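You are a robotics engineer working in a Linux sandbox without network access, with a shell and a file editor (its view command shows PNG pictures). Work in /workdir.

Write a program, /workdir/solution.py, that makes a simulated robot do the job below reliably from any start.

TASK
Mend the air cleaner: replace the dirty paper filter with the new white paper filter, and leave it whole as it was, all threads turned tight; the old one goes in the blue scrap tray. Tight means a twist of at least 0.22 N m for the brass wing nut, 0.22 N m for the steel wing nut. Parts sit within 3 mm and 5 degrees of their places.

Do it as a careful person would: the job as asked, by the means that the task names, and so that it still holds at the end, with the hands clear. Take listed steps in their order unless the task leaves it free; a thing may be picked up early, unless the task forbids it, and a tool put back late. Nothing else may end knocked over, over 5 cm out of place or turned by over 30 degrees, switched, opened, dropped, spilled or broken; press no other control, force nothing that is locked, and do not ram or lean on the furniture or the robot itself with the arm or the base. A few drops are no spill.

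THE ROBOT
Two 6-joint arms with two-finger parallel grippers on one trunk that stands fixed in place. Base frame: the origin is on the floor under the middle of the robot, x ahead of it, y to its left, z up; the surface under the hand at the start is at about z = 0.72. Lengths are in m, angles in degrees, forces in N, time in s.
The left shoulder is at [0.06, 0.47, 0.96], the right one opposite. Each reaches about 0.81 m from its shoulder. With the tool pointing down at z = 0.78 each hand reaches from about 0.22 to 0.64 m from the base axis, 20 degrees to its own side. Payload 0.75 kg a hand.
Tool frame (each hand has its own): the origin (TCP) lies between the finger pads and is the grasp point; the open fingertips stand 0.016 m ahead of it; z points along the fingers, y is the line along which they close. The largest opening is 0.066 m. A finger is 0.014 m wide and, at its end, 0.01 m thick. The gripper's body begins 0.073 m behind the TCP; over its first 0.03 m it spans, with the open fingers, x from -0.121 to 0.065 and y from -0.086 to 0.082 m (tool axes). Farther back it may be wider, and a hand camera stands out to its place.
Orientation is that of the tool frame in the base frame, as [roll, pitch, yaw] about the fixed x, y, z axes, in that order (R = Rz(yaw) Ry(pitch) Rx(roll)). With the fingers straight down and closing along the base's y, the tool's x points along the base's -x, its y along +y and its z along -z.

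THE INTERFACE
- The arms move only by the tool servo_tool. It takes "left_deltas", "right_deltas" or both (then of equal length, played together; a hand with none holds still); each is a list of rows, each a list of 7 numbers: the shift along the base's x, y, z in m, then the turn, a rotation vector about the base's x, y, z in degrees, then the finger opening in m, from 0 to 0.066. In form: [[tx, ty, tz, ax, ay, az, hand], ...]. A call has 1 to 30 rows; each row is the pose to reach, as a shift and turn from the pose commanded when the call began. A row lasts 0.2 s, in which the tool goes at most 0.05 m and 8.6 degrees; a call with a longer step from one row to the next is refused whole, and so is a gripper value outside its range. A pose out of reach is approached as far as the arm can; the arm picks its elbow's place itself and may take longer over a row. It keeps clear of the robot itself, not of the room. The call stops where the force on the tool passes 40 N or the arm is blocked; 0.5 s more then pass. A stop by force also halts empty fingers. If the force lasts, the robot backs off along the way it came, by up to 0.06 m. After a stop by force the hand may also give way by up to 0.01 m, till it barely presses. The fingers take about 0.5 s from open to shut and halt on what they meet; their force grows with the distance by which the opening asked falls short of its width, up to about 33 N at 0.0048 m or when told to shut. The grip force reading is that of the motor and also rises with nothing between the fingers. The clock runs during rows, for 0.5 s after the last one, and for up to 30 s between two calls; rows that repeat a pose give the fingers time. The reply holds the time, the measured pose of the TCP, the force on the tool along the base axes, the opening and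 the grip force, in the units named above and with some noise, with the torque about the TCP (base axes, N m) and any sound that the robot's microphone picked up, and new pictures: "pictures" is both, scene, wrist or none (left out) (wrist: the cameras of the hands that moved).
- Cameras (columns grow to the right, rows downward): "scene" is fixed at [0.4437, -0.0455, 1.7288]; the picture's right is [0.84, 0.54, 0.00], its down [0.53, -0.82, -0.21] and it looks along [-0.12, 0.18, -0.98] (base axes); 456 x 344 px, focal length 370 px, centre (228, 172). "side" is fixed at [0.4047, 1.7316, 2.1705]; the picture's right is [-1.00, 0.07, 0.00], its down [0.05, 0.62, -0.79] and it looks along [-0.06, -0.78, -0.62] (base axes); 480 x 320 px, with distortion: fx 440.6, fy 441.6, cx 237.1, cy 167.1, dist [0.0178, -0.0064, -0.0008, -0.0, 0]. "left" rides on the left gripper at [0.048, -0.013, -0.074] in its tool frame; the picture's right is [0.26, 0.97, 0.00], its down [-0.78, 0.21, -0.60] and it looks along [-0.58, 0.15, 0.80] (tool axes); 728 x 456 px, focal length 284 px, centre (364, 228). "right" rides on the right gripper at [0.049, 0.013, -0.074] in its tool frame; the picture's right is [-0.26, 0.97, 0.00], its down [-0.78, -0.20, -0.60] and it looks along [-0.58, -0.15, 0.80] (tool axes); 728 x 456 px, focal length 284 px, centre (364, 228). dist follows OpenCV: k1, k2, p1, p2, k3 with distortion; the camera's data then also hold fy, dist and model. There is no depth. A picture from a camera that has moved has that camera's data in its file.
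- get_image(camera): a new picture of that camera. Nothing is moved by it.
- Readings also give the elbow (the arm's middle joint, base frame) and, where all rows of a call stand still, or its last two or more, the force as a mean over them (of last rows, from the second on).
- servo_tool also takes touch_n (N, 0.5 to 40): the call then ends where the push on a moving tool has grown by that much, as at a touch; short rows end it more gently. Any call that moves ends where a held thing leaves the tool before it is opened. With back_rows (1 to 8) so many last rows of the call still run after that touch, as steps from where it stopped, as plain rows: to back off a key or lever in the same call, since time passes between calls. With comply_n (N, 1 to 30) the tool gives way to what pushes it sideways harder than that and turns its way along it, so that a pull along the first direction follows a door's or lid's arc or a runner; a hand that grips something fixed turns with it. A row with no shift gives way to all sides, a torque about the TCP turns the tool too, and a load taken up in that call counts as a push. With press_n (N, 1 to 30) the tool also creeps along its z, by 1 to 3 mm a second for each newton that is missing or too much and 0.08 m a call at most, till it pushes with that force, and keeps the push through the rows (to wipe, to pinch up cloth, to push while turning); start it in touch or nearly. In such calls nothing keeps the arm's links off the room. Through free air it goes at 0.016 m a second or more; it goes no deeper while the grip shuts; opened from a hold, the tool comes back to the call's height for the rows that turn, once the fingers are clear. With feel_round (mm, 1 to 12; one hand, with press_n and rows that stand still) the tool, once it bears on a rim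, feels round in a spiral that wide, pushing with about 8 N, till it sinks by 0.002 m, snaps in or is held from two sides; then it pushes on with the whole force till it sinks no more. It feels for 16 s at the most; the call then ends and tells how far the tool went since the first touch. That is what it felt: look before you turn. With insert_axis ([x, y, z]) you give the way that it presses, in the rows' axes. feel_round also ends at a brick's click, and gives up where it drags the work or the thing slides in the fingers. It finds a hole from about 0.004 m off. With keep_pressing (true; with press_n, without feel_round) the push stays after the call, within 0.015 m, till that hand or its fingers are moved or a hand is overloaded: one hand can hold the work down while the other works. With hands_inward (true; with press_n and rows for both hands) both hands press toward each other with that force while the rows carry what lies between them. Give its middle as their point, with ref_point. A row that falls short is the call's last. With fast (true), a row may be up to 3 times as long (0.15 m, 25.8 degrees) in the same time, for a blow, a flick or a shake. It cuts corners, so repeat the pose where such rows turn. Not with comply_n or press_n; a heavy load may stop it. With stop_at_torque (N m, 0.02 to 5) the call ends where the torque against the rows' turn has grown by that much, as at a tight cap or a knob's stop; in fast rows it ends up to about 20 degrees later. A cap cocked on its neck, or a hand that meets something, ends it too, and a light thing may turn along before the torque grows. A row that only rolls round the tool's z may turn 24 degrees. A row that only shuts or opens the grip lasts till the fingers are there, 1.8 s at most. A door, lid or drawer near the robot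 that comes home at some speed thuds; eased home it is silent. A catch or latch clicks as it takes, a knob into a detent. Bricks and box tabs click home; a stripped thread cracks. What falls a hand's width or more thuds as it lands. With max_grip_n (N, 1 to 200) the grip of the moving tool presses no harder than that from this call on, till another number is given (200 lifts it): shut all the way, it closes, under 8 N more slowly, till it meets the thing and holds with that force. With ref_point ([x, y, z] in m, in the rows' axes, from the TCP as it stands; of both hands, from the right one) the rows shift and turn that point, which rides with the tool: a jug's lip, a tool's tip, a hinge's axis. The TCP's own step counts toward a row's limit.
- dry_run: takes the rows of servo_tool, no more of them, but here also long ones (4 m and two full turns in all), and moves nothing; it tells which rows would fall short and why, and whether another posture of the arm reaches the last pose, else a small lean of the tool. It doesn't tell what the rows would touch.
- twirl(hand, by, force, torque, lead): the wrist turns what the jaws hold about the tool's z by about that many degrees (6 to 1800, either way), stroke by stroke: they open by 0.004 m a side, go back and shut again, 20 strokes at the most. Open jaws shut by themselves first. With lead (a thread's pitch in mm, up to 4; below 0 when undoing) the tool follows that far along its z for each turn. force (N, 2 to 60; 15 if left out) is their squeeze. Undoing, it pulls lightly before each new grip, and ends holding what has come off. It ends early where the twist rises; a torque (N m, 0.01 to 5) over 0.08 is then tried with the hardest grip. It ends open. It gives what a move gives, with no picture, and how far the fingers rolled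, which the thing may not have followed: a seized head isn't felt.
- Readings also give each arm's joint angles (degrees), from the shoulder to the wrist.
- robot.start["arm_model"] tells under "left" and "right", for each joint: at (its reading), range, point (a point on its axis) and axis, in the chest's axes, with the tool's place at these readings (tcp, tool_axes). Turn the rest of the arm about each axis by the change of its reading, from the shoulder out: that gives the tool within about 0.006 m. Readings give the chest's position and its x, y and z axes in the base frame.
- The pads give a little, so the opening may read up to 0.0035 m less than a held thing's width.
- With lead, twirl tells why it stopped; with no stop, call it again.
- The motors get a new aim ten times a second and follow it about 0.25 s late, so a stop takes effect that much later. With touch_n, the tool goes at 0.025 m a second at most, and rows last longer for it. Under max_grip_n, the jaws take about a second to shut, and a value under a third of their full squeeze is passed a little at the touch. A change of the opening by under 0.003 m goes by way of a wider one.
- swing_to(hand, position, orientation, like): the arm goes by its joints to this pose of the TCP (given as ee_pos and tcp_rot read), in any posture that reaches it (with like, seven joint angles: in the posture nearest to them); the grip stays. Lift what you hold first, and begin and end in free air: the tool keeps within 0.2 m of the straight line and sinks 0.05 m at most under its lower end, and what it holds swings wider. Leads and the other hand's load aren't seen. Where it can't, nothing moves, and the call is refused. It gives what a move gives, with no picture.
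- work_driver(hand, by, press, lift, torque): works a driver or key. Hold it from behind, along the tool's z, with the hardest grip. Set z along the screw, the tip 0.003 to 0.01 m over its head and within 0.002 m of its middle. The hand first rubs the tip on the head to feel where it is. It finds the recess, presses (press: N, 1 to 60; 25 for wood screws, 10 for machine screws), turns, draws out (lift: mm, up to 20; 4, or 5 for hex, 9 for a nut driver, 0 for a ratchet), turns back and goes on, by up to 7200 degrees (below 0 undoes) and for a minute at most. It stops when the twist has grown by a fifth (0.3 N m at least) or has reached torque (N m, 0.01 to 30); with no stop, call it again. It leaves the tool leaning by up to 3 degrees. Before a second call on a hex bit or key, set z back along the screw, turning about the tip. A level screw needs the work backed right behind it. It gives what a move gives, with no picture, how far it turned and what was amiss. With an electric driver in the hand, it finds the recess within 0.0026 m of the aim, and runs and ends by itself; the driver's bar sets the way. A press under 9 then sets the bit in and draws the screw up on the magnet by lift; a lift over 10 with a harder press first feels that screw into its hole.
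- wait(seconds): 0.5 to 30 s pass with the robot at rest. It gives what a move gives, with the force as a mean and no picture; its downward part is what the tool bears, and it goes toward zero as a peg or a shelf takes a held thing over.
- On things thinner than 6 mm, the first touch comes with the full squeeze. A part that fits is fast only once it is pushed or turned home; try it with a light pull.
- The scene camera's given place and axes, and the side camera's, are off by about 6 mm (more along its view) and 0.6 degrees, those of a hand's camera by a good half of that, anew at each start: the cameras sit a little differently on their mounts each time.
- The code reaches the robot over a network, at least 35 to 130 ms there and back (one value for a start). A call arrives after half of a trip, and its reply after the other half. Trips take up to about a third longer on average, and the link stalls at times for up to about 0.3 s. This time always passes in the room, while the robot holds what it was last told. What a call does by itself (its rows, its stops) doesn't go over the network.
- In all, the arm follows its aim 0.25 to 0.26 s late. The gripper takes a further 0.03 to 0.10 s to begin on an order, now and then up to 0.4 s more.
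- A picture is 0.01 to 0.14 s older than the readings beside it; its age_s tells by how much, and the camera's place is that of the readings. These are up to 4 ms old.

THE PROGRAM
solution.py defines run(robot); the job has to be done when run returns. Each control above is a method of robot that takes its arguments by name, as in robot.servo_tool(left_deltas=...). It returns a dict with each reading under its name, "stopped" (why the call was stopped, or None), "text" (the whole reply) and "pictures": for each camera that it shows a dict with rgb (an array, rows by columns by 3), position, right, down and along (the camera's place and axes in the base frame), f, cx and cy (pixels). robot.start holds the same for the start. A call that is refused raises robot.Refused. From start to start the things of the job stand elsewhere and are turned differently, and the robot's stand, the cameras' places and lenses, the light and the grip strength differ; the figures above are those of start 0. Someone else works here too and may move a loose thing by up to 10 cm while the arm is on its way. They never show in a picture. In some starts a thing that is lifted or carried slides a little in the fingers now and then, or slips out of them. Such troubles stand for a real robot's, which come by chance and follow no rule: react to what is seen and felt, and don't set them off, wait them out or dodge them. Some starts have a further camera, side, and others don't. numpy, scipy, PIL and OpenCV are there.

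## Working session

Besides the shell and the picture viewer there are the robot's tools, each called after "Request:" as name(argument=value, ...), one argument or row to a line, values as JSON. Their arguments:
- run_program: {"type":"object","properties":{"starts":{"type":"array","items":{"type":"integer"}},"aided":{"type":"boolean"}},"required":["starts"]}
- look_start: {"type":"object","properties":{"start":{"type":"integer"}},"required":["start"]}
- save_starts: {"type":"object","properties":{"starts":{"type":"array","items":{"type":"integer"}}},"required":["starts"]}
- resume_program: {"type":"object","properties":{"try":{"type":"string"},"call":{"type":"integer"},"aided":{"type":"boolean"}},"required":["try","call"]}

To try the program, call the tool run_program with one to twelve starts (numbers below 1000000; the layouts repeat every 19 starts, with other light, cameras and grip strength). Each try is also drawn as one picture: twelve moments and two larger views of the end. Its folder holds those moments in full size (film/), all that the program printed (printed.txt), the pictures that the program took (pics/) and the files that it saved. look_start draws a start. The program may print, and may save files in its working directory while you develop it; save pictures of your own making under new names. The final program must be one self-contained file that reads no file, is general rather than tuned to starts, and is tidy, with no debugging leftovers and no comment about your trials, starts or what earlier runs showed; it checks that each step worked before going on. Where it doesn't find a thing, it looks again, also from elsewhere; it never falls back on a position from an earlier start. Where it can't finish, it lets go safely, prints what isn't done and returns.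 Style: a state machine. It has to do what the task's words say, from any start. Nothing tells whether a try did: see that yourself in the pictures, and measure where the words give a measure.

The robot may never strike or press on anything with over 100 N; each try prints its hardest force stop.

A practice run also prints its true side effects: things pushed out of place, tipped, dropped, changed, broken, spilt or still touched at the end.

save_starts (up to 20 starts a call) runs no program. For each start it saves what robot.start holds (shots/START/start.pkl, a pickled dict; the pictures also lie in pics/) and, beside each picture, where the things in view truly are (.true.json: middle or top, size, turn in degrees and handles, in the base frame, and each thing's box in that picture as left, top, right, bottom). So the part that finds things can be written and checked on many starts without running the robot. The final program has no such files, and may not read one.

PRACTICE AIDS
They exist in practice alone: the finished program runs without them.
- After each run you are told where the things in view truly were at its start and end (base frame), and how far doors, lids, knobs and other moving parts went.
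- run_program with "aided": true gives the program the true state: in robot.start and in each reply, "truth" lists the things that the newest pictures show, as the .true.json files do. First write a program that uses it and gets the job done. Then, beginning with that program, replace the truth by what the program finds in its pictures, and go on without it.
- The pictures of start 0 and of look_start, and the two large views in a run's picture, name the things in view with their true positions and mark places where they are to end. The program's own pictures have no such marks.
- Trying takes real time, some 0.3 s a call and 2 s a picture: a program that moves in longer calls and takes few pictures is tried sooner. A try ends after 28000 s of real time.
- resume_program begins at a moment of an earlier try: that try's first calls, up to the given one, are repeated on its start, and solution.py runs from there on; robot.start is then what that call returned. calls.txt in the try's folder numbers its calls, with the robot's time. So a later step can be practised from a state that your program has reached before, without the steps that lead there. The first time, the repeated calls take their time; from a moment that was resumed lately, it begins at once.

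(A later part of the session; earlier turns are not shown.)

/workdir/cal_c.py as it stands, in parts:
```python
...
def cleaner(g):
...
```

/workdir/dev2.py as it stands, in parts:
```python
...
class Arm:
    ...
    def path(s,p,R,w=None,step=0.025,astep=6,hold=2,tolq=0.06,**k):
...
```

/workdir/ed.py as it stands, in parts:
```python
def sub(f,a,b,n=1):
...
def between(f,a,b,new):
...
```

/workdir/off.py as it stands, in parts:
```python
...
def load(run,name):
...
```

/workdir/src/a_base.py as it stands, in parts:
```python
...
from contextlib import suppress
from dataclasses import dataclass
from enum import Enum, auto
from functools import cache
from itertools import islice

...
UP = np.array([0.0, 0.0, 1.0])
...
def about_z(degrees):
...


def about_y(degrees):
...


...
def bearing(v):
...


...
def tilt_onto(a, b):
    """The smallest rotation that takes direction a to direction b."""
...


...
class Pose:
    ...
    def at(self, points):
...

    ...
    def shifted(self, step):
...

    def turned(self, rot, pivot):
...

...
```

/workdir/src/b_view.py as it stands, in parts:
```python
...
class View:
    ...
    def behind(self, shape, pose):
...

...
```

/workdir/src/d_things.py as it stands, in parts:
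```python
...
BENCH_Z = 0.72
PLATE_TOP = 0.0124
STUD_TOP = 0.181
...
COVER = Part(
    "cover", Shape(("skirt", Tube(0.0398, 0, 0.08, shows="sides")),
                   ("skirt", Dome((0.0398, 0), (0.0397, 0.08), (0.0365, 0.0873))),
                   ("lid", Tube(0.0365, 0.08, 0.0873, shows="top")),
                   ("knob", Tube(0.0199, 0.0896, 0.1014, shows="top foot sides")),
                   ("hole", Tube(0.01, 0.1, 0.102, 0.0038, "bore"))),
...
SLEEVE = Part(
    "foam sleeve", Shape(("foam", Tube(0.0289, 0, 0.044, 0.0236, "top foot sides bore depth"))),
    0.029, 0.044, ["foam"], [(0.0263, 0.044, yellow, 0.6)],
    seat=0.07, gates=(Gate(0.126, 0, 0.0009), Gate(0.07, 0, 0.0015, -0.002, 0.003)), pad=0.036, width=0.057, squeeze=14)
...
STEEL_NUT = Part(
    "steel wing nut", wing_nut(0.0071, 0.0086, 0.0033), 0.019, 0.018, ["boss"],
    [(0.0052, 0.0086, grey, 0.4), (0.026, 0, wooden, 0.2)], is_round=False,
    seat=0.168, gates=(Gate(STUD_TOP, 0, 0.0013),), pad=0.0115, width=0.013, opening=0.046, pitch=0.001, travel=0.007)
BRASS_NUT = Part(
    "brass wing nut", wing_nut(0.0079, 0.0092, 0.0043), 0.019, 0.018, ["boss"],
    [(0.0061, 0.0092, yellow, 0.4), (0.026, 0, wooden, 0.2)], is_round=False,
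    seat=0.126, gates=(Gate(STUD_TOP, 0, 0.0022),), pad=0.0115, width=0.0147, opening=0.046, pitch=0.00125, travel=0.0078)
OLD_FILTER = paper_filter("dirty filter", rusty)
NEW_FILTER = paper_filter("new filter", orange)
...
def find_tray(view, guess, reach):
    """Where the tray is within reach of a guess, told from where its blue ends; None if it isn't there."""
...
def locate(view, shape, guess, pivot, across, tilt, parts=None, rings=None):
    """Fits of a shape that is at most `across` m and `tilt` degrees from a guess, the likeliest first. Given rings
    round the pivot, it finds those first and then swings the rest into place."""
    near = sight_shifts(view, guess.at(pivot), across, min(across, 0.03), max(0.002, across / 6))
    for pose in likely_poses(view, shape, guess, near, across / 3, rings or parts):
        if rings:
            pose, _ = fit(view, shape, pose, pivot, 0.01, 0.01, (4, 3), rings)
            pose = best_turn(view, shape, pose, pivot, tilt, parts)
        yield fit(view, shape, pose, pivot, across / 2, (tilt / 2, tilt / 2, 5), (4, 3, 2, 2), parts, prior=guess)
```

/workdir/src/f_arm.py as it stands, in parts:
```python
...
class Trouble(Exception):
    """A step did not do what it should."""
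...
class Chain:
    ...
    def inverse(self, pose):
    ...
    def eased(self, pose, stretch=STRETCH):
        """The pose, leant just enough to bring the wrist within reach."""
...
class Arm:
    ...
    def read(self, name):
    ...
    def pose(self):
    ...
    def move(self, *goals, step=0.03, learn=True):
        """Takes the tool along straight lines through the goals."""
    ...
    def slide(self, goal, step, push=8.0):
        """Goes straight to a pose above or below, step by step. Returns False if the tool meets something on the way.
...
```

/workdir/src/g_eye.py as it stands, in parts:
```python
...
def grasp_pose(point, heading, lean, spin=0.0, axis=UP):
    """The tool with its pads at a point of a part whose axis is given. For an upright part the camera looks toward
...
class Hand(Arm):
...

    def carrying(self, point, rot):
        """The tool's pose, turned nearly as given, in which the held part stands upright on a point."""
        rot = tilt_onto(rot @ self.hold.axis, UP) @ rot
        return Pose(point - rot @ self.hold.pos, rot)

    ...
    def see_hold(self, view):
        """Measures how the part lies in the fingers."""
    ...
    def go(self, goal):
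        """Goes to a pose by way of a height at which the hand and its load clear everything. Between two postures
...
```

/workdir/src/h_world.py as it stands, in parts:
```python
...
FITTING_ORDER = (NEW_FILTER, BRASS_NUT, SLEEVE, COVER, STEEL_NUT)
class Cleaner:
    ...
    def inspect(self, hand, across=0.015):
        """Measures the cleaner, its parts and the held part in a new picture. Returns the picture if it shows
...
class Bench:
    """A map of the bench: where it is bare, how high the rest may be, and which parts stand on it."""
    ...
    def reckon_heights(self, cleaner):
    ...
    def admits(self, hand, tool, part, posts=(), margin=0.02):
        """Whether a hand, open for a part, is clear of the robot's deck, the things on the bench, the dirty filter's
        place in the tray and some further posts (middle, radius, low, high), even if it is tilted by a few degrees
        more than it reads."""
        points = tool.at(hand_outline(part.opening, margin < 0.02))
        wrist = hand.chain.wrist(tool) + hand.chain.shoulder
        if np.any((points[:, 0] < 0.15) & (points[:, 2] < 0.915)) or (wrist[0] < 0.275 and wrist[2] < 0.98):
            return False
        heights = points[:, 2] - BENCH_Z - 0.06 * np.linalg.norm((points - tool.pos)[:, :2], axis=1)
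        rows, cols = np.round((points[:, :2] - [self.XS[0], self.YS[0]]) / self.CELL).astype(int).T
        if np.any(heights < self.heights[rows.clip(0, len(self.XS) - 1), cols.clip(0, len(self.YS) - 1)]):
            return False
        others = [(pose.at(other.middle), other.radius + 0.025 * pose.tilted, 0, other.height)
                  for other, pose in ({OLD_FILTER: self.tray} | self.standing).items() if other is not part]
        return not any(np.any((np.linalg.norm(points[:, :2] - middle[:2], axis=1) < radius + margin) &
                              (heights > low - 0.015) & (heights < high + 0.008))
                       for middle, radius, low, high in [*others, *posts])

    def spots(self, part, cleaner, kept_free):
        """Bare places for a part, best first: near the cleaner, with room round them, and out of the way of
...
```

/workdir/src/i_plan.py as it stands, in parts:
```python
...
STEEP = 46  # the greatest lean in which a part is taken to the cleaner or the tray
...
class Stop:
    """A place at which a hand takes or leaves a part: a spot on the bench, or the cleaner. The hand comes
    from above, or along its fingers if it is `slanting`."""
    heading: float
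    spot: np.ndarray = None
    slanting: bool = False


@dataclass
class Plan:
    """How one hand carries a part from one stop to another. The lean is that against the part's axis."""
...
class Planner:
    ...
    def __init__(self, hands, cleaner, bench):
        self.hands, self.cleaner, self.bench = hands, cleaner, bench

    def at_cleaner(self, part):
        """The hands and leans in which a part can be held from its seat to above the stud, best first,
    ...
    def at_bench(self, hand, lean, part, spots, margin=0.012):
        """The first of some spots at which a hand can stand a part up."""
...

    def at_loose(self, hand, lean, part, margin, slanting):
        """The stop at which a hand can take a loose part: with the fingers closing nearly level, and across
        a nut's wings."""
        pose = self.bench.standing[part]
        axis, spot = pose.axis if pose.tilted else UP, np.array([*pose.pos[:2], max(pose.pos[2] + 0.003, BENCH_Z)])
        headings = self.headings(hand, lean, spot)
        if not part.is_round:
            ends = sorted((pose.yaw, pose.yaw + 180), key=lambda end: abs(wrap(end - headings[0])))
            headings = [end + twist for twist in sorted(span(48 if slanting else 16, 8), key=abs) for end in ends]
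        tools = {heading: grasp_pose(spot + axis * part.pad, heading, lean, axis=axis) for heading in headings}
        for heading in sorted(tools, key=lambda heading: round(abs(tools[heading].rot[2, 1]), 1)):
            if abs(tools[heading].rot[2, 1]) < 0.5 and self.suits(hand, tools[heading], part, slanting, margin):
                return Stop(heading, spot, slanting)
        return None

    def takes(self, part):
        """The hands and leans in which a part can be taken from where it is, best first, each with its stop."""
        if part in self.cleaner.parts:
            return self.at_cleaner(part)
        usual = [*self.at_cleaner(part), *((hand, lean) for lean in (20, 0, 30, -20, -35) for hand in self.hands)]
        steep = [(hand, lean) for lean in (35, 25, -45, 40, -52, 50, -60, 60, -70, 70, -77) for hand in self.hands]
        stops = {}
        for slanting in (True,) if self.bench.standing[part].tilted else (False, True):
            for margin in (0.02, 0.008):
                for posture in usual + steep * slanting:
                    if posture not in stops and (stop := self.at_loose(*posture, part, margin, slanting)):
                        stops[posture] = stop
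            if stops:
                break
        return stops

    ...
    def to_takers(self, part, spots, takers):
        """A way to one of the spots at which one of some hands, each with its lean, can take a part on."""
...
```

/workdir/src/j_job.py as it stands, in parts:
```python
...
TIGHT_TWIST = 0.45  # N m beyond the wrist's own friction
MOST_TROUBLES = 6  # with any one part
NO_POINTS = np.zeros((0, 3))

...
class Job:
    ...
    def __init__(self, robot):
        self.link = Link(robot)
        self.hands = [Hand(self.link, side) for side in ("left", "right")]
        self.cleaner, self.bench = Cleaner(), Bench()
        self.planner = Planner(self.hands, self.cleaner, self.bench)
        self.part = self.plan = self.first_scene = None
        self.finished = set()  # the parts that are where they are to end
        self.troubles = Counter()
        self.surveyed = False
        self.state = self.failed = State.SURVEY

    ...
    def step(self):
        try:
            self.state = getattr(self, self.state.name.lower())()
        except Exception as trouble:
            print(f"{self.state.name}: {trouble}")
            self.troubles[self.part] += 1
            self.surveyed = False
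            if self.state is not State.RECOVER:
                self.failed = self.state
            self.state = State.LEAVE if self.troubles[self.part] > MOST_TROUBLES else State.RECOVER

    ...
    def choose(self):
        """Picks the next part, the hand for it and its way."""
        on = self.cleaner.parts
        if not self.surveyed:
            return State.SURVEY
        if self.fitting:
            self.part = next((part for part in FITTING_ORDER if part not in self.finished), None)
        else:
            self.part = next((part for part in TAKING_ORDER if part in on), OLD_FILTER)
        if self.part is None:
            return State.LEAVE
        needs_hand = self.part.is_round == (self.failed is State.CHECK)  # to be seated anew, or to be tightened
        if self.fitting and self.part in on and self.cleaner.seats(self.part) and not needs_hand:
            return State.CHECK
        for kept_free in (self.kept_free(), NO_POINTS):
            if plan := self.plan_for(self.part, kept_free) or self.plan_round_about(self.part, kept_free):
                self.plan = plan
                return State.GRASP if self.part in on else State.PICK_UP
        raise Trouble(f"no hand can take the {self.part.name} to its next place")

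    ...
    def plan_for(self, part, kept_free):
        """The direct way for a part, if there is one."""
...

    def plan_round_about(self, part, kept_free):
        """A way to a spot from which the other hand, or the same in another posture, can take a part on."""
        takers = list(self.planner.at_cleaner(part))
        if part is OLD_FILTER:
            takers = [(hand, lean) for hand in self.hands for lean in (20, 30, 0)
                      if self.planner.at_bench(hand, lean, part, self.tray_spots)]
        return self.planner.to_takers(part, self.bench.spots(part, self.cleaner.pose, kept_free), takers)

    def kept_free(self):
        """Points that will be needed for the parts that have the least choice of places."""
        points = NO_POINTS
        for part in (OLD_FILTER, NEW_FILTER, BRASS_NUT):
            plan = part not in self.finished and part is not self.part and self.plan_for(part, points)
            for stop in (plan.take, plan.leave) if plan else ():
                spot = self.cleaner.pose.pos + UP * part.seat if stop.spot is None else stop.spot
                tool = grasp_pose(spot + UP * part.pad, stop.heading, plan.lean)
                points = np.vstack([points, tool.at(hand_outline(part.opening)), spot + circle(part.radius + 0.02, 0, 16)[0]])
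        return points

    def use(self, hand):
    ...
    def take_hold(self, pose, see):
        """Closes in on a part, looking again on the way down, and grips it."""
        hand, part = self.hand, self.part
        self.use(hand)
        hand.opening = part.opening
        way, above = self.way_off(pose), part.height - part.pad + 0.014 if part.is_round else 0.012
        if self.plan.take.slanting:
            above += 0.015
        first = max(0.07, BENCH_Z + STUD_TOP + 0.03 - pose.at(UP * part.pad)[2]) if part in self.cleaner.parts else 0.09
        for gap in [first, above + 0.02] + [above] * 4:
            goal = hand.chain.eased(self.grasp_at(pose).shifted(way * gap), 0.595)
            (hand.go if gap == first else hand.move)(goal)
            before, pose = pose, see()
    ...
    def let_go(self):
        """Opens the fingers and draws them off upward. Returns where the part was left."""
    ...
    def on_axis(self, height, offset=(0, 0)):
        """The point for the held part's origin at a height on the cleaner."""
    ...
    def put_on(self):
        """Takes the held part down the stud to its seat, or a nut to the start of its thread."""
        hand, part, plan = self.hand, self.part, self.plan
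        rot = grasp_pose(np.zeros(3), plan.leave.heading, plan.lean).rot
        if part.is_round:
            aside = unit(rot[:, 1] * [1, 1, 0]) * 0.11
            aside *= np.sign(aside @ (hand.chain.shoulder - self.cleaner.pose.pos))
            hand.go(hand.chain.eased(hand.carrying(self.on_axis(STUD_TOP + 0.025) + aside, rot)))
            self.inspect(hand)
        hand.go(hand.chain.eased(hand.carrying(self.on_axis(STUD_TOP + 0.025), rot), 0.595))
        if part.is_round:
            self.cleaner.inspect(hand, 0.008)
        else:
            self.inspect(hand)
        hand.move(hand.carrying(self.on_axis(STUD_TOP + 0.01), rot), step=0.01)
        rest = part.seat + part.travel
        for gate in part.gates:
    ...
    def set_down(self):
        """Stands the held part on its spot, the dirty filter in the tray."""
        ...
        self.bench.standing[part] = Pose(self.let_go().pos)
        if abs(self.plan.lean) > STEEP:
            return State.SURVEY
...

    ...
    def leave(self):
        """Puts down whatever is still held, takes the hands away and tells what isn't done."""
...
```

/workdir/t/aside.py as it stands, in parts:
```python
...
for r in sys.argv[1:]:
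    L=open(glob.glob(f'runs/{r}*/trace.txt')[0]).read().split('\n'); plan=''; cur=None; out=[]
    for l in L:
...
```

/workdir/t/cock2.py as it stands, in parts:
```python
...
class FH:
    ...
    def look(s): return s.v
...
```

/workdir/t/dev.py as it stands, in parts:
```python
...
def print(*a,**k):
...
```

```bash
cd /workdir; cp -r src old/src_040; cat ed.py; cat t/seq.py; python3 - <<'E'
from ed import *
sub(D,"(tilt / 2, tilt / 2, 5), (4, 3, 2, 2)","(tilt / 2, tilt / 2, 1.5), (4, 3, 2, 2)")
sub(H,"(points[:, 0] < 0.15)","(points[:, 0] < 0.165)")
sub(I,"""        self.hands, self.cleaner, self.bench = hands, cleaner, bench
""","""        self.hands, self.cleaner, self.bench = hands, cleaner, bench
        self.failures = Counter()  # by part, hand and lean
""")
sub(I,'''        """The hands and leans in which a part can be taken from where it is, best first, each with its stop."""
        if part in self.cleaner.parts:
            return self.at_cleaner(part)
        usual''','''        """The hands and leans in which a part can be taken from where it is, each with its stop. The best come first,
        unless they have failed twice."""
        stops = self.at_cleaner(part) if part in self.cleaner.parts else self.from_bench(part)
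        return dict(sorted(stops.items(), key=lambda entry: self.failures[(part, *entry[0])] // 2))

    def from_bench(self, part):
        usual''')
sub(J,"""            self.troubles[self.part] += 1
""","""            self.troubles[self.part] += 1
            if self.plan:
                self.planner.failures[self.part, self.hand, self.plan.lean] += 1
""")
sub(J,"""        hand, part = self.hand, self.part
        self.take_hold(self.bench.standing[part], self.see_on_bench)
""",'''        """Takes a part from the bench. The cover will hide the cleaner, so for it the hand first measures the cleaner
        from where it will hold it."""
        hand, part = self.hand, self.part
        if part is COVER and self.plan.leave.spot is None:
            self.use(hand)
            hand.go(grasp_pose(self.on_axis(STUD_TOP + 0.035), self.plan.leave.heading, self.plan.lean))
            self.inspect(hand)
        self.take_hold(self.bench.standing[part], self.see_on_bench)
''')
sub(J,"""            hand.go(hand.chain.eased(hand.carrying(self.on_axis(STUD_TOP + 0.025) + aside, rot)))
            self.inspect(hand)
""","""            hand.go(hand.chain.eased(hand.carrying(self.on_axis(STUD_TOP + 0.025) + aside, rot)))
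            known, sag = self.cleaner.pose, hand.sag
            self.inspect(hand)
            if part is COVER and np.linalg.norm(self.cleaner.pose.pos - known.pos) < 0.02:
                self.cleaner.pose, hand.sag = known, sag
""")
E
```

```text
def sub(f,a,b,n=1):
    s=open(f).read(); assert s.count(a)>=1,(f,a); open(f,'w').write(s.replace(a,b) if n==0 else s.replace(a,b,n))
def between(f,a,b,new):
    s=open(f).read(); i=s.index(a); k=s.index(b,i) if b else len(s); open(f,'w').write(s[:i]+new+s[k:])
A,B,C,D,F,G,H,I,J=['src/'+n+'.py' for n in 'a_base b_view c_fingers d_things f_arm g_eye h_world i_plan j_job'.split()]
# offline: whole plan sequence from each first CHOOSE checkpoint
exec(open('/workdir/off.py').read())
import time,re
def sim(j,verbose):
    out=[]
    for _ in range(20):
        try: s=j.choose()
        except Trouble as e: out.append('STUCK '+j.part.name); break
        if s is State.LEAVE: break
        p,part=j.plan,j.part
        j.cleaner.parts.pop(part,None); j.bench.standing.pop(part,None)
        if p.leave.spot is None: j.cleaner.parts[part]=Pose(UP*part.seat); j.finished.add(part); w='C'
        else:
            j.bench.standing[part]=Pose(p.leave.spot+np.r_[rng.normal(0,0.002,2),0],about_z(p.leave.heading)); w=f'{p.leave.spot[0]:.2f},{p.leave.spot[1]:.2f}'
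            if part is OLD_FILTER and np.linalg.norm(p.leave.spot-j.bench.tray.pos)<0.025: j.finished.add(part); w='T'
        out.append(f"{part.name[:2]}:{p.hand.side[0]}{p.lean}{'S'*p.take.slanting}>{w}")
    return out
rng=np.random.default_rng(int(sys.argv[1])); seen=set()
for d in sorted(sum((glob.glob(f'/workdir/runs/{r}*') for r in sys.argv[2:]),[]),reverse=True):
    run=os.path.basename(d); lay=int(run.split('start')[1])%19
    if lay in seen and len(sys.argv)>3: continue
    seen.add(lay)
    f=sorted(glob.glob(d+'/ck_*CHOOSE.pkl'),key=lambda s:int(s.split('ck_')[1].split('_')[0]))[0]
    j=load(run,f.split('ck_')[1][:-4]); j.bench.reckon_heights(j.cleaner.pose); j.surveyed=True; j.failed=State.SURVEY; j.bench.room = cv2.distanceTransform(np.pad(j.bench.bare, 1).astype(np.uint8), cv2.DIST_L2, 5)[1:-1, 1:-1] * 0.005
    if int(sys.argv[1]): j.cleaner.pose=j.cleaner.pose.shifted(rng.normal(0,0.004,3))
    t=time.time(); o=sim(j,0); print(lay,run[4:],f'{time.time()-t:.0f}s',len(o),' '.join(o),flush=True)
```

```bash
cd /workdir; echo 'Planner.failures=Counter()' >> devh.py; for d in runs/0*; do [ -f $d/trace.txt ] || continue; n=$(grep -c '^== ' $d/trace.txt); grep -H -E "slipped|not in the fingers" $d/trace.txt | sed "s|runs/||; s|/trace.txt| ($n)|"; done; ls runs | sed 's/_.*//' | uniq -c | tr '\n' ' '; timeout 550 python3 t/seq.py 0 040 039 038 037 031 030 029 028 2>&1 | cut -c1-220
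```

```text
030_start25 (64):SET_DOWN: the steel wing nut has slipped out of the fingers
030_start25 (64):TIGHTEN: the brass wing nut has slipped out of the fingers
030_start33 (66):TIGHTEN: the brass wing nut has slipped out of the fingers
030_start36 (62):UNSCREW: the steel wing nut has slipped out of the fingers
039_start71 (69):LIFT_OFF: the dirty filter has slipped out of the fingers
      1 002       1 003       1 004       1 005       1 006       4 007       1 008       1 009       1 010       1 011       1 012       1 013       1 014       1 015       1 016       1 017       1 018       1 019       1 020       1 021       3 022       1 023       1 025      12 026       3 027       3 028       3 029       6 030       8 031       7 032       1 033       1 034       1 035       1 036       1 037       2 038       8 039       8 040 18 start94 8s 10 st:r0>0.54,-0.26 co:r20>0.51,-0.35 fo:r20>0.63,-0.20 br:r0>0.54,-0.15 di:r20>T ne:l28>C br:r0>C fo:r20>C co:r20>C st:r0>C
16 start92 8s 10 st:l0>0.30,0.21 co:l20>0.57,0.28 fo:l20>0.34,0.31 br:l0>0.49,0.10 di:r20>T ne:l20>C br:l0>C fo:l20>C co:l20>C st:l0>C
14 start90 6s 10 st:r0>0.58,-0.30 co:r46>0.75,-0.27 fo:r20>0.37,0.09 br:r0>0.57,-0.20 di:r20>T ne:l35>C br:r0>C fo:r20>C co:r46>C st:r0>C
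13 start89 6s 10 st:r0>0.30,-0.05 co:l46>0.57,0.03 fo:l28>0.49,0.15 br:r0>0.28,0.06 di:r20>T ne:l35>C br:r0>C fo:l28>C co:l46>C st:r0>C
11 start87 7s 10 st:l0>0.45,0.21 co:l20>0.55,0.28 fo:l20>0.42,0.36 br:l0>0.49,0.10 di:r20>T ne:l20>C br:l0>C fo:l20>C co:l20>C st:l0>C
8 start84 5s 10 st:l0>0.43,0.22 co:l20>0.51,0.33 fo:l20>0.55,0.16 br:l0>0.45,0.10 di:l20>T ne:l20>C br:l0>C fo:l20>C co:l20>C st:l0>C
7 start83 7s 10 st:l0>0.51,0.21 co:l20>0.51,0.34 fo:l20>0.31,0.31 br:l0>0.49,0.10 di:r20>T ne:l20>C br:l0>C fo:l20>C co:l20>C st:l0>C
3 start79 6s 10 st:l0>0.30,0.25 co:l20>0.57,0.21 fo:l20>0.31,0.37 br:l0>0.43,0.06 di:r20>T ne:l20>C br:l0>C fo:l20>C co:l20>C st:l0>C
17 start74 5s 10 st:l-4>0.55,0.15 co:l20>0.55,0.31 fo:l20>0.42,0.34 br:l-4>0.45,0.16 di:r20>T ne:l20>C br:l-4>C fo:l20>C co:l20>C st:l-4>C
15 start72 5s 10 st:l0>0.39,0.24 co:l20>0.67,0.36 fo:l20>0.54,0.42 br:l0>0.57,0.21 di:l35>T ne:l20>C br:l0>C fo:l20>C co:l20>C st:l0>C
9 start66 5s 10 st:l0>0.51,0.28 co:l20>0.58,0.39 fo:l20>0.64,0.24 br:l0>0.54,0.18 di:l20>T ne:l20>C br:l0>C fo:l20>C co:l20>C st:l0>C
6 start63 7s 10 st:r0>0.54,-0.26 co:r20>0.64,-0.24 fo:r20>0.49,-0.36 br:r0>0.52,-0.15 di:r20>T ne:l28>C br:r0>C fo:r20>C co:r20>C st:r0>C
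1 start58 5s 10 st:l0>0.39,0.27 co:l20>0.51,0.33 fo:l20>0.40,-0.00 br:l0>0.40,0.15 di:l20>T ne:l20>C br:l0>C fo:l20>C co:l20>C st:l0>C
0 start57 6s 10 st:l0>0.52,0.15 co:l20>0.57,0.27 fo:l20>0.51,0.40 br:l0>0.37,0.21 di:r28>T ne:l20>C br:l0>C fo:l20>C co:l20>C st:l0>C
Traceback (most recent call last):
  File "/workdir/t/seq.py", line 23, in <module>
    f=sorted(glob.glob(d+'/ck_*CHOOSE.pkl'),key=lambda s:int(s.split('ck_')[1].split('_')[0]))[0]
      ~~~~~~~~~~~~~~~~~~~~~~~~~~~~~~~~~~~~~~~~~~~~~~~~~~~~~~~~~~~~~~~~~~~~~~~~~~~~~~~~~~~~~~~~^^^
IndexError: list index out of range
```

```bash
cd /workdir; for d in runs/026* runs/03[019]* runs/040*; do [ -f $d/printed.txt ] || continue; echo -n "${d#runs/}: "; grep -E "^[0-9]* ?[A-Z_]+: " $d/printed.txt | sed 's/ the / /g; s/wing nut//; s/out of fingers//' | tr '\n' ';' | cut -c1-330; echo; done; cat t/cover.py | head -50
```

```text
026_start0: CHOOSE: no hand can take dirty filter between cleaner and bench;

026_start1: 
026_start12: CHOOSE: no hand can take dirty filter between cleaner and bench;

026_start13: CHOOSE: no hand can take dirty filter between cleaner and bench;

026_start14: CHOOSE: no hand can take dirty filter between cleaner and bench;

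026_start15: 
026_start17: 
026_start18: CHOOSE: no hand can take dirty filter between cleaner and bench;

026_start2: CHOOSE: no hand can take dirty filter between cleaner and bench;

026_start5: CHOOSE: no hand can take dirty filter between cleaner and bench;

026_start6: CHOOSE: no hand can take dirty filter between cleaner and bench;

026_start9: CHOOSE: no hand can take dirty filter between cleaner and bench;

030_start25: 75 SET_DOWN: steel  has slipped ;446 TIGHTEN: brass  has slipped ;642 CHOOSE: no hand can take steel  to its next place;654 CHOOSE: no hand can take steel  to its next place;665 CHOOSE: no hand can take steel  to its next place;676 CHOOSE: no hand can take steel  to its next place;687 CHOOSE: no hand can take steel  to its next 

030_start28: 493 PICK_UP: foam sleeve has been moved;587 PUT_ON: left arm stopped: stopped in row 7 (left hand): held thing left tool; commanded pose is now measured one;606 PICK_UP: cover is not where it was;623 PICK_UP: cover is not where it was;640 PICK_UP: cover has been moved;657 PICK_UP: cover is not where it was;674 PICK_UP: cover is 

030_start32: 131 SET_DOWN: nothing bears cover;148 SET_DOWN: nothing bears cover;166 SET_DOWN: nothing bears cover;183 SET_DOWN: nothing bears cover;201 SET_DOWN: nothing bears cover;218 SET_DOWN: nothing bears cover;235 SET_DOWN: nothing bears cover;

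030_start33: 322 PICK_UP: new filter has been moved;380 PUT_ON: new filter does not go down to its seat;542 TIGHTEN: brass  has slipped ;

030_start34: 
030_start36: 61 UNSCREW: steel  has slipped ;636 PUT_ON: cover does not go down to its seat;639 PUT_ON: cleaner is not where it was;824 PUT_ON: right arm stopped: stopped in row 2 (right hand): held thing left tool; commanded pose is now measured one;834 SURVEY: cleaner is not where it was;843 SURVEY: cleaner is not where it was;852 SURVEY: 

031_start38: 
031_start39: 259 PICK_UP: new filter is not where it was;274 SURVEY: foam sleeve is not to be seen;288 SURVEY: foam sleeve is not to be seen;302 SURVEY: foam sleeve is not to be seen;316 SURVEY: foam sleeve is not to be seen;330 SURVEY: foam sleeve is not to be seen;344 SURVEY: foam sleeve is not to be seen;

031_start40: 
031_start42: 
031_start43: 
031_start44: 
031_start47: 
031_start53: 98 LIFT_OFF: left arm stopped: stopped in row 2 (left hand): held thing left tool; commanded pose is now measured one;

039_start57: 382 PUT_ON: new filter does not go down to its seat;434 CHECK: new filter is not on its seat;520 CHECK: new filter is not on its seat;720 PICK_UP: foam sleeve is not where it was;

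039_start58: 319 PUT_ON: left arm stopped: stopped in row 8 (left hand): held thing left tool; commanded pose is now measured one;554 PICK_UP: left arm stopped: stopped in row 4 (left hand): held thing left tool; commanded pose is now measured one;

039_start63: 544 PICK_UP: cover is not where it was;627 CHECK: cover is not on its seat;715 PICK_UP: right arm cannot reach [ 0.537 -0.138  0.738];

039_start66: 310 PICK_UP: new filter is not where it was;586 PUT_ON: cover does not go down to its seat;

039_start70: 89 CHOOSE: no hand can take cover to its next place;94 CHOOSE: no hand can take cover to its next place;98 CHOOSE: no hand can take cover to its next place;102 CHOOSE: no hand can take cover to its next place;106 CHOOSE: no hand can take cover to its next place;110 CHOOSE: no hand can take cover to its next place;114 CHOOSE: no 

039_start71: 111 LIFT_OFF: right arm stopped: stopped in row 2 (right hand): held thing left tool; commanded pose is now measured one;332 LIFT_OFF: dirty filter has slipped ;333 RECOVER: right arm stopped: stopped in row 1 (right hand): held thing left tool; commanded pose is now measured one;453 CHECK: new filter is not on its seat;680 PUT_

039_start72: 522 CHECK: foam sleeve is not on its seat;

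039_start74: 398 CHECK: new filter is not on its seat;

040_start79: 
040_start83: 
040_start84: 
040_start87: 645 CHECK: cover is not on its seat;748 PUT_ON: cover meets something on cleaner;835 PUT_ON: cover meets something on cleaner;867 PUT_ON: cover meets something on cleaner;

040_start89: 258 LIFT_OFF: foam sleeve does not come off;539 PICK_UP: right arm stopped: out of reach;

040_start90: 624 CHECK: cover is not on its seat;

040_start92: 376 PUT_ON: new filter meets something on cleaner;

040_start94: 338 PICK_UP: new filter is not where it was;

exec(open('/workdir/off.py').read())
import re,os,time,random
rng=random.Random(int(sys.argv[2])); kind=sys.argv[1]
cks=[]
for d in sorted(glob.glob('/workdir/runs/030*')+glob.glob('/workdir/runs/031*')):
    run=os.path.basename(d); fs=sorted(glob.glob(d+'/ck_*_CHOOSE.pkl'),key=lambda f:int(f.split('ck_')[1].split('_')[0]))
    for f in fs[1:3]: cks.append((run,os.path.basename(f)[3:-4]))
part={'c':COVER,'s':SLEEVE,'f':NEW_FILTER,'n':BRASS_NUT,'m':STEEL_NUT}[kind]; res=Counter(); t00=time.time()
while time.time()-t00<float(sys.argv[3]):
    run,ck=rng.choice(cks); j=load(run,ck); c=j.cleaner.pose
    j.cleaner.parts={p:Pose(UP*p.seat) for p in FITTING_ORDER[:FITTING_ORDER.index(part)]}; j.finished={OLD_FILTER}|set(FITTING_ORDER[:FITTING_ORDER.index(part)]); j.part=part; j.bench.standing.pop(part,None)
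    if kind in 'nm':
        a=rng.uniform(0,360); r=rng.uniform(0.05,0.065); p=c.pos+r*about_z(a)[:,0]; 
        if np.any(np.abs(c.inverse().at(p)[:2])>[0.075,0.055]): continue
        pose=Pose([*p[:2],BENCH_Z+PLATE_TOP],about_z(rng.uniform(0,360)))
    else:
        j.bench.reckon_heights(c); sp=j.bench.spots(part,c,np.zeros((0,3)))
        st=next((s for po in j.planner.at_cleaner(part) if (s:=j.planner.at_bench(*po,part,sp))),None)
        if not st: continue
        p=st.spot+[rng.gauss(0,.06),rng.gauss(0,.06),0]; a=bearing(p-c.pos); r=np.linalg.norm(p-c.pos)
        i,k=np.round((p[:2]-[Bench.XS[0],Bench.YS[0]])/0.005).astype(int)
        if i<0 or j.bench.room[i,k]<part.radius+0.012 or any(np.linalg.norm(P.pos[:2]-p[:2])<o.radius+0.06 for o,P in j.bench.standing.items()): continue
        rot=about_z(rng.uniform(0,360))@about_y(96 if kind=='f' else 90); pose=Pose(np.array([*p[:2],BENCH_Z+(0.026 if kind=='f' else part.radius)])-rot@part.middle,rot)
    j.bench.standing[part]=pose; j.bench.reckon_heights(c); j.surveyed=True; t=time.time()
    try: j.choose(); P=j.plan; o=f"{P.hand.side} lean {P.lean} {'direct' if P.leave.spot is None else 'round'} {'S'*P.take.slanting}"; res['ok']+=1
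    except Trouble: o=f'NONE takes {len(j.planner.takes(part))}'; res['none']+=1
    print(run[4:],c.pos[:2].round(2),'at',p[:2].round(2),f'a {a:.0f} r {r:.3f} ax',round(bearing(pose.axis) if kind not in 'nm' else pose.yaw),o,f'{time.time()-t:.0f}s')
print(res)
```

```bash
cd /workdir; python3 - <<'E'
from ed import *
sub(I,'''    """A place at which a hand takes or leaves a part: a spot on the bench, or the cleaner. The hand comes
    from above, or along its fingers if it is `slanting`."""
    heading: float
    spot: np.ndarray = None
    slanting: bool = False
''','''    """A place at which a hand takes or leaves a part: a spot on the bench, or the cleaner. The hand comes
    from above, or along its fingers if it is `slanting`."""
    heading: float
    spot: np.ndarray = None
    slanting: bool = False
    axis: np.ndarray = field(default_factory=UP.copy)
''')
sub(A,"from dataclasses import dataclass","from dataclasses import dataclass, field")
sub(I,'''    def at_loose(self, hand, lean, part, margin, slanting):
        """The stop at which a hand can take a loose part: with the fingers closing nearly level, and across
        a nut's wings."""
        pose = self.bench.standing[part]
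''','''    def at_loose(self, hand, lean, part, pose, margin, slanting):
        """The stop at which a hand can hold a part that is on the bench in some pose: with the fingers closing
        nearly level, and across a nut's wings."""
''')
sub(I,"return Stop(heading, spot, slanting)","return Stop(heading, spot, slanting, axis)")
sub(I,"        stops = {}\n        for slanting in (True,) if self.bench.standing[part].tilted else (False, True):","        pose, stops = self.bench.standing[part], {}\n        for slanting in (True,) if pose.tilted else (False, True):")
sub(I,"self.at_loose(*posture, part, margin, slanting)","self.at_loose(*posture, part, pose, margin, slanting)")
s=open(I).read().rstrip('\n')+'''

    def turned_round(self, part, spots):
        """A way to lay a part that has fallen over on one of the spots with its top toward the robot, as it has
        to lie to be stood up."""
        pose, takes = self.bench.standing.get(part), self.takes(part)
        for spot, taker, twist in product(spots[:80:2] if pose and pose.tilted else (), self.hands, (0, -40, 40)):
            middle, swing = pose.at(part.middle), bearing(taker.chain.shoulder - spot) + twist - bearing(pose.axis)
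            laid = pose.turned(about_z(swing), middle).shifted((spot - middle) * [1, 1, 0])
            if self.at_loose(taker, 40, part, laid, 0.024, True):
                for posture, take in takes.items():
                    if leave := self.at_loose(*posture, part, laid, 0.012, True):
                        return Plan(*posture, take, leave)
        return None
'''
open(I,'w').write(s)
sub(A,"from itertools import islice","from itertools import islice, product")
sub(G,'''    def carrying(self, point, rot):
        """The tool's pose, turned nearly as given, in which the held part stands upright on a point."""
        rot = tilt_onto(rot @ self.hold.axis, UP) @ rot''','''    def carrying(self, point, rot, axis=UP):
        """The tool's pose, turned nearly as given, in which the held part's axis goes out from a point."""
        rot = tilt_onto(rot @ self.hold.axis, axis) @ rot''')
sub(J,'''        return self.planner.to_takers(part, self.bench.spots(part, self.cleaner.pose, kept_free), takers)
''','''        spots = self.bench.spots(part, self.cleaner.pose, kept_free)
        return self.planner.to_takers(part, spots, takers) or self.planner.turned_round(part, spots)
''')
E
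grep -n islice src/*.py; grep -n "def set_down" -A32 src/j_job.py | head -5; cat res.sh; sed -n 1,60p t/drop.py
```

```text
src/a_base.py:7:from itertools import islice, product
463:    def set_down(self):
464-        """Stands the held part on its spot, the dirty filter in the tray."""
465-        hand, part, spot = self.hand, self.part, self.plan.leave.spot
466-        scrap = part is OLD_FILTER and np.linalg.norm(spot - self.bench.tray.pos) < 0.025
467-        rot = grasp_pose(np.zeros(3), self.plan.leave.heading, self.plan.lean).rot
#!/bin/bash
# res.sh run ckname [stop-expression] : build a resuming solution
cd /workdir; st=${1##*_}
cat > /tmp/res_tail.py <<EOT
def run(robot):
    import glob
    job=restore(robot,'$1','$2')
    if not hasattr(job,'first_scene'):
        job.first_scene=View(pickle.load(open(glob.glob('/workdir/runs/*_$st/ref.pkl')[0],'rb'))); job.first_scene.camera=job.first_scene.camera.shifted(job.scene_shift)
        job.bench.reckon_heights(job.cleaner.pose)
    part=job.part
    ${4:-pass}
    while job.state is not State.END and not (${3:-False}): job.step()
EOT
./mk.sh t/dev.py /tmp/res_tail.py
import random
DROP=[False]; RNG=random.Random()
_hp=Hand.play
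def _play(self,commands,hold=1):
    commands=list(commands)
    if DROP[0] and len(commands)>6:
        DROP[0]=False; k=RNG.randint(0,len(commands)-4); part=self.part
        if k: _hp(self,commands[:k],0)
        print(f'DROP {part.name} row {k}/{len(commands)} at {_mm(self.held.pos)} rel {_mm(self.held.pos-_JOB[0].cleaner.pose.pos)}')
        self.opening=part.opening; Arm.play(self,commands[k:k+2],0); self.meant=self.angles
        raise Trouble('dropped')
    _hp(self,commands,hold)
Hand.play=_play
def ttruth(job,part):
    return truth(job.link,TN[part.name]+('' if part is not COVER else ''))
def run(robot):
    job=Job(robot); RNG.seed(str(robot.start['left_ee_pos']))
    job.step(); S=[]
    while job.state not in (State.END,State.LEAVE):
        if job.state in (State.SET_DOWN,State.PUT_ON):
            part,hand=job.part,job.hand; print(f'== {ncall()} DROPPING {part.name}')
            ckpt(f'{ncall()}_{job.state.name}',job)
            DROP[0]=True; rot=grasp_pose(np.zeros(3),job.plan.leave.heading,job.plan.lean).rot
            spot=job.plan.leave.spot
            with suppress(Trouble): hand.go(hand.chain.eased(hand.carrying(spot+UP*0.055 if spot is not None else job.on_axis(STUD_TOP+0.025),rot)))
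            DROP[0]=False
            job.failed=job.state; job.state=State.RECOVER; job.surveyed=False; ckpt(f'{ncall()}_RECOVER',job)
            hand.part=None; hand.rest()
            job.link.call('get_image',camera='scene'); n=ncall(); t=ttruth(job,part); print(f'FELL {part.name} scene {n}',t and {k:t[k] for k in ('centre','yaw','tilt')},t and _mm(np.array(t['centre'])-job.cleaner.pose.pos))
            if not t:
                if part in (NEW_FILTER,): break
                job.bench.standing[part]=Pose([0.1,0,0.72])
            else:
                c=np.array(t['centre']); h=min(job.hands,key=lambda h:np.linalg.norm(c-h.chain.shoulder))
                with suppress(Trouble):
                    for lean,z in ((0,0.24),):
                        h.go(h.chain.eased(grasp_pose(np.array([*c[:2],0.72+z]),h.chain.azimuth(c),lean))); h.look(); _rec(h,[]); S.append((part.name,n,ncall(),t))
                        if np.linalg.norm((c-job.cleaner.pose.pos)[:2])>0.15:
                            h.move(h.chain.eased(grasp_pose(np.array([*c[:2],0.72+0.14]),h.chain.azimuth(c),lean))); h.look(); _rec(h,[]); S.append((part.name,n,ncall(),t))
                pickle.dump(S,open('fell.pkl','wb')); savelog()
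                job.bench.standing[part]=Pose([*c[:2],0.72])
                if np.linalg.norm((c-job.cleaner.pose.pos)[:2])<0.04 and c[2]>0.78: print('ON CLEANER'); break
            if part is NEW_FILTER: break
            if part is OLD_FILTER: job.finished.add(part)
            job.state=State.CHOOSE; job.surveyed=True
        else: job.step()
    savelog()
```

```bash
cd /workdir; python3 - <<'E'
from ed import *
sub(A,"from itertools import islice, product","from itertools import product")
between(J,'    def set_down(self):','        if abs(self.plan.lean) > STEEP:','''    def set_down(self):
        """Puts the held part on its spot, the dirty filter in the tray."""
        hand, part, spot, axis = self.hand, self.part, self.plan.leave.spot, self.plan.leave.axis
        scrap = part is OLD_FILTER and np.linalg.norm(spot - self.bench.tray.pos) < 0.025
        rot = grasp_pose(np.zeros(3), self.plan.leave.heading, self.plan.lean, axis=axis).rot
        hand.go(hand.carrying(spot + UP * 0.055, rot, axis))
        view = hand.look()
        hand.see_hold(view)
        if scrap:
            tray = find_tray(view.behind(part.shape, hand.held), self.bench.tray, 0.03)
            if tray is None:
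                raise Trouble("the tray is not where it was")
            spot = spot + (tray.pos - self.bench.tray.pos) * [1, 1, 0]
        hand.move(hand.carrying(spot + UP * 0.04, rot, axis))
        if not hand.slide(hand.carrying(spot + UP * 0.012, rot, axis), 0.01):
            raise Trouble(f"something is in the way of the {part.name}")
        if hand.slide(hand.carrying(spot - UP * 0.02, rot, axis), 0.003):
            raise Trouble(f"nothing bears the {part.name}")
        self.bench.standing[part] = Pose(self.let_go().pos, tilt_onto(UP, axis))
''')
sub(J,'''            if plan := self.plan_for(self.part, kept_free) or self.plan_round_about(self.part, kept_free):
''','''            if plan := self.plan_for(self.part, kept_free) or self.plan_detour(self.part, kept_free):
''')
between(J,'    def plan_round_about','    def kept_free','''    def plan_detour(self, part, kept_free):
        """A way to a spot from which the other hand, or the same in another posture, can take a part on."""
        takers = list(self.planner.at_cleaner(part))
        if part is OLD_FILTER:
            takers = [(hand, lean) for hand in self.hands for lean in (20, 30, 0)
                      if self.planner.at_bench(hand, lean, part, self.tray_spots)]
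        if self.detours[part] >= MOST_DETOURS:
            return None
        spots = self.bench.spots(part, self.cleaner.pose, kept_free)
        plan = self.planner.to_takers(part, spots, takers) or self.planner.turned_round(part, spots)
        self.detours[part] += plan is not None
        return plan

''')
sub(J,"MOST_TROUBLES = 6  # with any one part\n","MOST_TROUBLES = MOST_DETOURS = 8  # with any one part\n")
sub(J,"        self.troubles = Counter()\n","        self.troubles, self.detours = Counter(), Counter()\n")
E
echo 'Job.detours=Counter(); Stop.axis=UP' >> devh.py
cat > t/cover.py <<'E'
exec(open('/workdir/off.py').read())
import re,os,time,random
rng=random.Random(int(sys.argv[2])); kind=sys.argv[1]
cks=[]
for d in sorted(glob.glob('/workdir/runs/039*')+glob.glob('/workdir/runs/040*')):
    run=os.path.basename(d); fs=sorted(glob.glob(d+'/ck_*_CHOOSE.pkl'),key=lambda f:int(f.split('ck_')[1].split('_')[0]))
    if len(fs)>8 and '70' not in run: cks.append((run,os.path.basename(fs[{'c':1,'s':2,'f':5,'n':4,'m':1}[kind]])[3:-4]))
part={'c':COVER,'s':SLEEVE,'f':NEW_FILTER,'n':BRASS_NUT,'m':STEEL_NUT}[kind]; res=Counter(); t00=time.time()
while time.time()-t00<float(sys.argv[3]):
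    run,ck=rng.choice(cks); j=load(run,ck); c=j.cleaner.pose; j.detours=Counter()
    j.cleaner.parts={p:Pose(UP*p.seat) for p in FITTING_ORDER[:FITTING_ORDER.index(part)]}; j.finished={OLD_FILTER}|set(FITTING_ORDER[:FITTING_ORDER.index(part)]); j.part=part; j.bench.standing.pop(part,None)
    if kind in 'nm':
        a=rng.uniform(0,360); r=rng.uniform(0.05,0.065); p=c.pos+r*about_z(a)[:,0]; 
        if np.any(np.abs(c.inverse().at(p)[:2])>[0.075,0.055]): continue
        pose=Pose([*p[:2],BENCH_Z+PLATE_TOP],about_z(rng.uniform(0,360)))
    else:
        j.bench.reckon_heights(c); sp=j.bench.spots(part,c,np.zeros((0,3)))
        st=next((s for po in j.planner.at_cleaner(part) if (s:=j.planner.at_bench(*po,part,sp))),None)
        if not st: continue
        p=st.spot+[rng.gauss(0,.06),rng.gauss(0,.06),0]; a=bearing(p-c.pos); r=np.linalg.norm(p-c.pos)
        i,k=np.round((p[:2]-[Bench.XS[0],Bench.YS[0]])/0.005).astype(int)
        if i<0 or j.bench.room[i,k]<part.radius+0.012 or any(np.linalg.norm(P.pos[:2]-p[:2])<o.radius+0.06 for o,P in j.bench.standing.items() if o not in j.finished): continue
        rot=about_z(rng.uniform(0,360))@about_y(96 if kind=='f' else 90); pose=Pose(np.array([*p[:2],BENCH_Z+(0.026 if kind=='f' else part.radius)])-rot@part.middle,rot)
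    for o in j.finished-{OLD_FILTER}: j.bench.standing.pop(o,None)
    j.bench.standing[part]=pose; j.bench.reckon_heights(c); j.surveyed=True; t=time.time(); o=''
    for _ in range(5):
        try: j.choose(); P=j.plan
        except Trouble: o+=f' NONE takes {len(j.planner.takes(part))}'; res['none']+=1; break
        o+=f" {P.hand.side[0]}{P.lean}{'S'*P.take.slanting}>{'C' if P.leave.spot is None else 'lie' if P.leave.axis[2]<0.9 else 'up'}"
        if P.leave.spot is None: res['ok']+=1; break
        j.bench.standing[part]=Pose(P.leave.spot-UP*0.003*(P.leave.axis[2]<0.9),tilt_onto(UP,P.leave.axis)).shifted([rng.gauss(0,.004),rng.gauss(0,.004),0]).turned(about_z(rng.gauss(0,5)),P.leave.spot)
    else: res['loop']+=1
    print(run[9:],c.pos[:2].round(2),'at',p[:2].round(2),f'a {a:.0f} r {r:.3f} ax',round(bearing(pose.axis) if kind not in 'nm' else pose.yaw),o,f'{time.time()-t:.0f}s',flush=True)
print(res)
E
(python3 t/cover.py f 1 240 > tmp/cf.txt 2>&1 &) ; python3 t/cover.py s 1 240 > tmp/cs.txt 2>&1; sleep 25; cat tmp/cf.txt tmp/cs.txt
```

```text
58 [0.26 0.16] at [0.37 0.47] a 71 r 0.331 ax 162  NONE takes 0 17s
66 [0.4  0.15] at [0.5  0.02] a -53 r 0.155 ax 114  NONE takes 0 18s
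57 [0.41 0.04] at [0.73 0.23] a 31 r 0.370 ax -22  NONE takes 0 18s
92 [0.36 0.04] at [0.55 0.  ] a -11 r 0.197 ax 102  l-60S>up r35>C 9s
89 [ 0.43 -0.07] at [0.23 0.18] a 129 r 0.320 ax -107  NONE takes 0 16s
84 [0.31 0.1 ] at [ 0.45 -0.07] a -51 r 0.221 ax 61  l50S>up l20>C 5s
92 [0.36 0.04] at [ 0.66 -0.01] a -11 r 0.302 ax -176  NONE takes 0 17s
74 [ 0.41 -0.01] at [ 0.39 -0.33] a -93 r 0.320 ax 131  NONE takes 0 16s
79 [0.31 0.1 ] at [0.44 0.12] a 8 r 0.135 ax 1  NONE takes 0 15s
92 [0.36 0.04] at [0.58 0.07] a 6 r 0.225 ax -54  NONE takes 0 14s
94 [ 0.41 -0.05] at [ 0.64 -0.08] a -8 r 0.228 ax -118  r-60S>up r35>C 3s
66 [0.4  0.15] at [0.53 0.03] a -44 r 0.175 ax 66  NONE takes 2 13s
66 [0.4  0.15] at [0.56 0.04] a -35 r 0.193 ax -97  NONE takes 0 12s
57 [0.41 0.04] at [0.64 0.23] a 39 r 0.297 ax 13  NONE takes 0 13s
94 [ 0.41 -0.05] at [ 0.65 -0.11] a -13 r 0.246 ax 150  NONE takes 0 11s
94 [ 0.41 -0.05] at [ 0.67 -0.23] a -35 r 0.313 ax -48  NONE takes 0 15s
84 [0.31 0.1 ] at [ 0.47 -0.05] a -43 r 0.222 ax 70  l50S>up l20>C 7s
Counter({'none': 13, 'ok': 4})
66 [0.4  0.15] at [0.53 0.05] a -38 r 0.163 ax -59  NONE takes 0 16s
66 [0.4  0.15] at [0.5  0.02] a -53 r 0.155 ax 114  NONE takes 0 17s
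94 [ 0.41 -0.05] at [ 0.52 -0.11] a -28 r 0.124 ax 152  NONE takes 0 20s
79 [0.3 0.1] at [ 0.38 -0.01] a -56 r 0.129 ax -116  r70S>lie r28S>C 21s
66 [0.4  0.15] at [0.51 0.01] a -51 r 0.174 ax -42  NONE takes 0 12s
92 [0.36 0.05] at [0.58 0.14] a 22 r 0.240 ax -53  NONE takes 0 18s
79 [0.3 0.1] at [0.41 0.01] a -39 r 0.133 ax 149  NONE takes 0 29s
90 [ 0.45 -0.06] at [ 0.67 -0.17] a -26 r 0.243 ax 158  r-60S>up r20>C 5s
83 [0.35 0.05] at [0.54 0.01] a -13 r 0.187 ax -96  r35S>C 1s
79 [0.3 0.1] at [0.52 0.04] a -16 r 0.224 ax -6  NONE takes 0 20s
90 [ 0.45 -0.06] at [ 0.62 -0.01] a 16 r 0.175 ax -163  NONE takes 0 12s
94 [ 0.41 -0.05] at [ 0.62 -0.17] a -29 r 0.236 ax 47  NONE takes 0 15s
83 [0.35 0.05] at [0.53 0.12] a 23 r 0.189 ax 175  l70S>lie l35S>C 11s
84 [0.31 0.1 ] at [0.42 0.02] a -36 r 0.146 ax -70  r40S>C 1s
87 [0.36 0.05] at [0.58 0.09] a 10 r 0.224 ax -50  NONE takes 0 16s
94 [ 0.41 -0.05] at [ 0.51 -0.14] a -41 r 0.138 ax -118  NONE takes 0 17s
58 [0.26 0.16] at [0.5  0.08] a -17 r 0.253 ax -89  r40S>C 1s
Counter({'none': 11, 'ok': 6})
```

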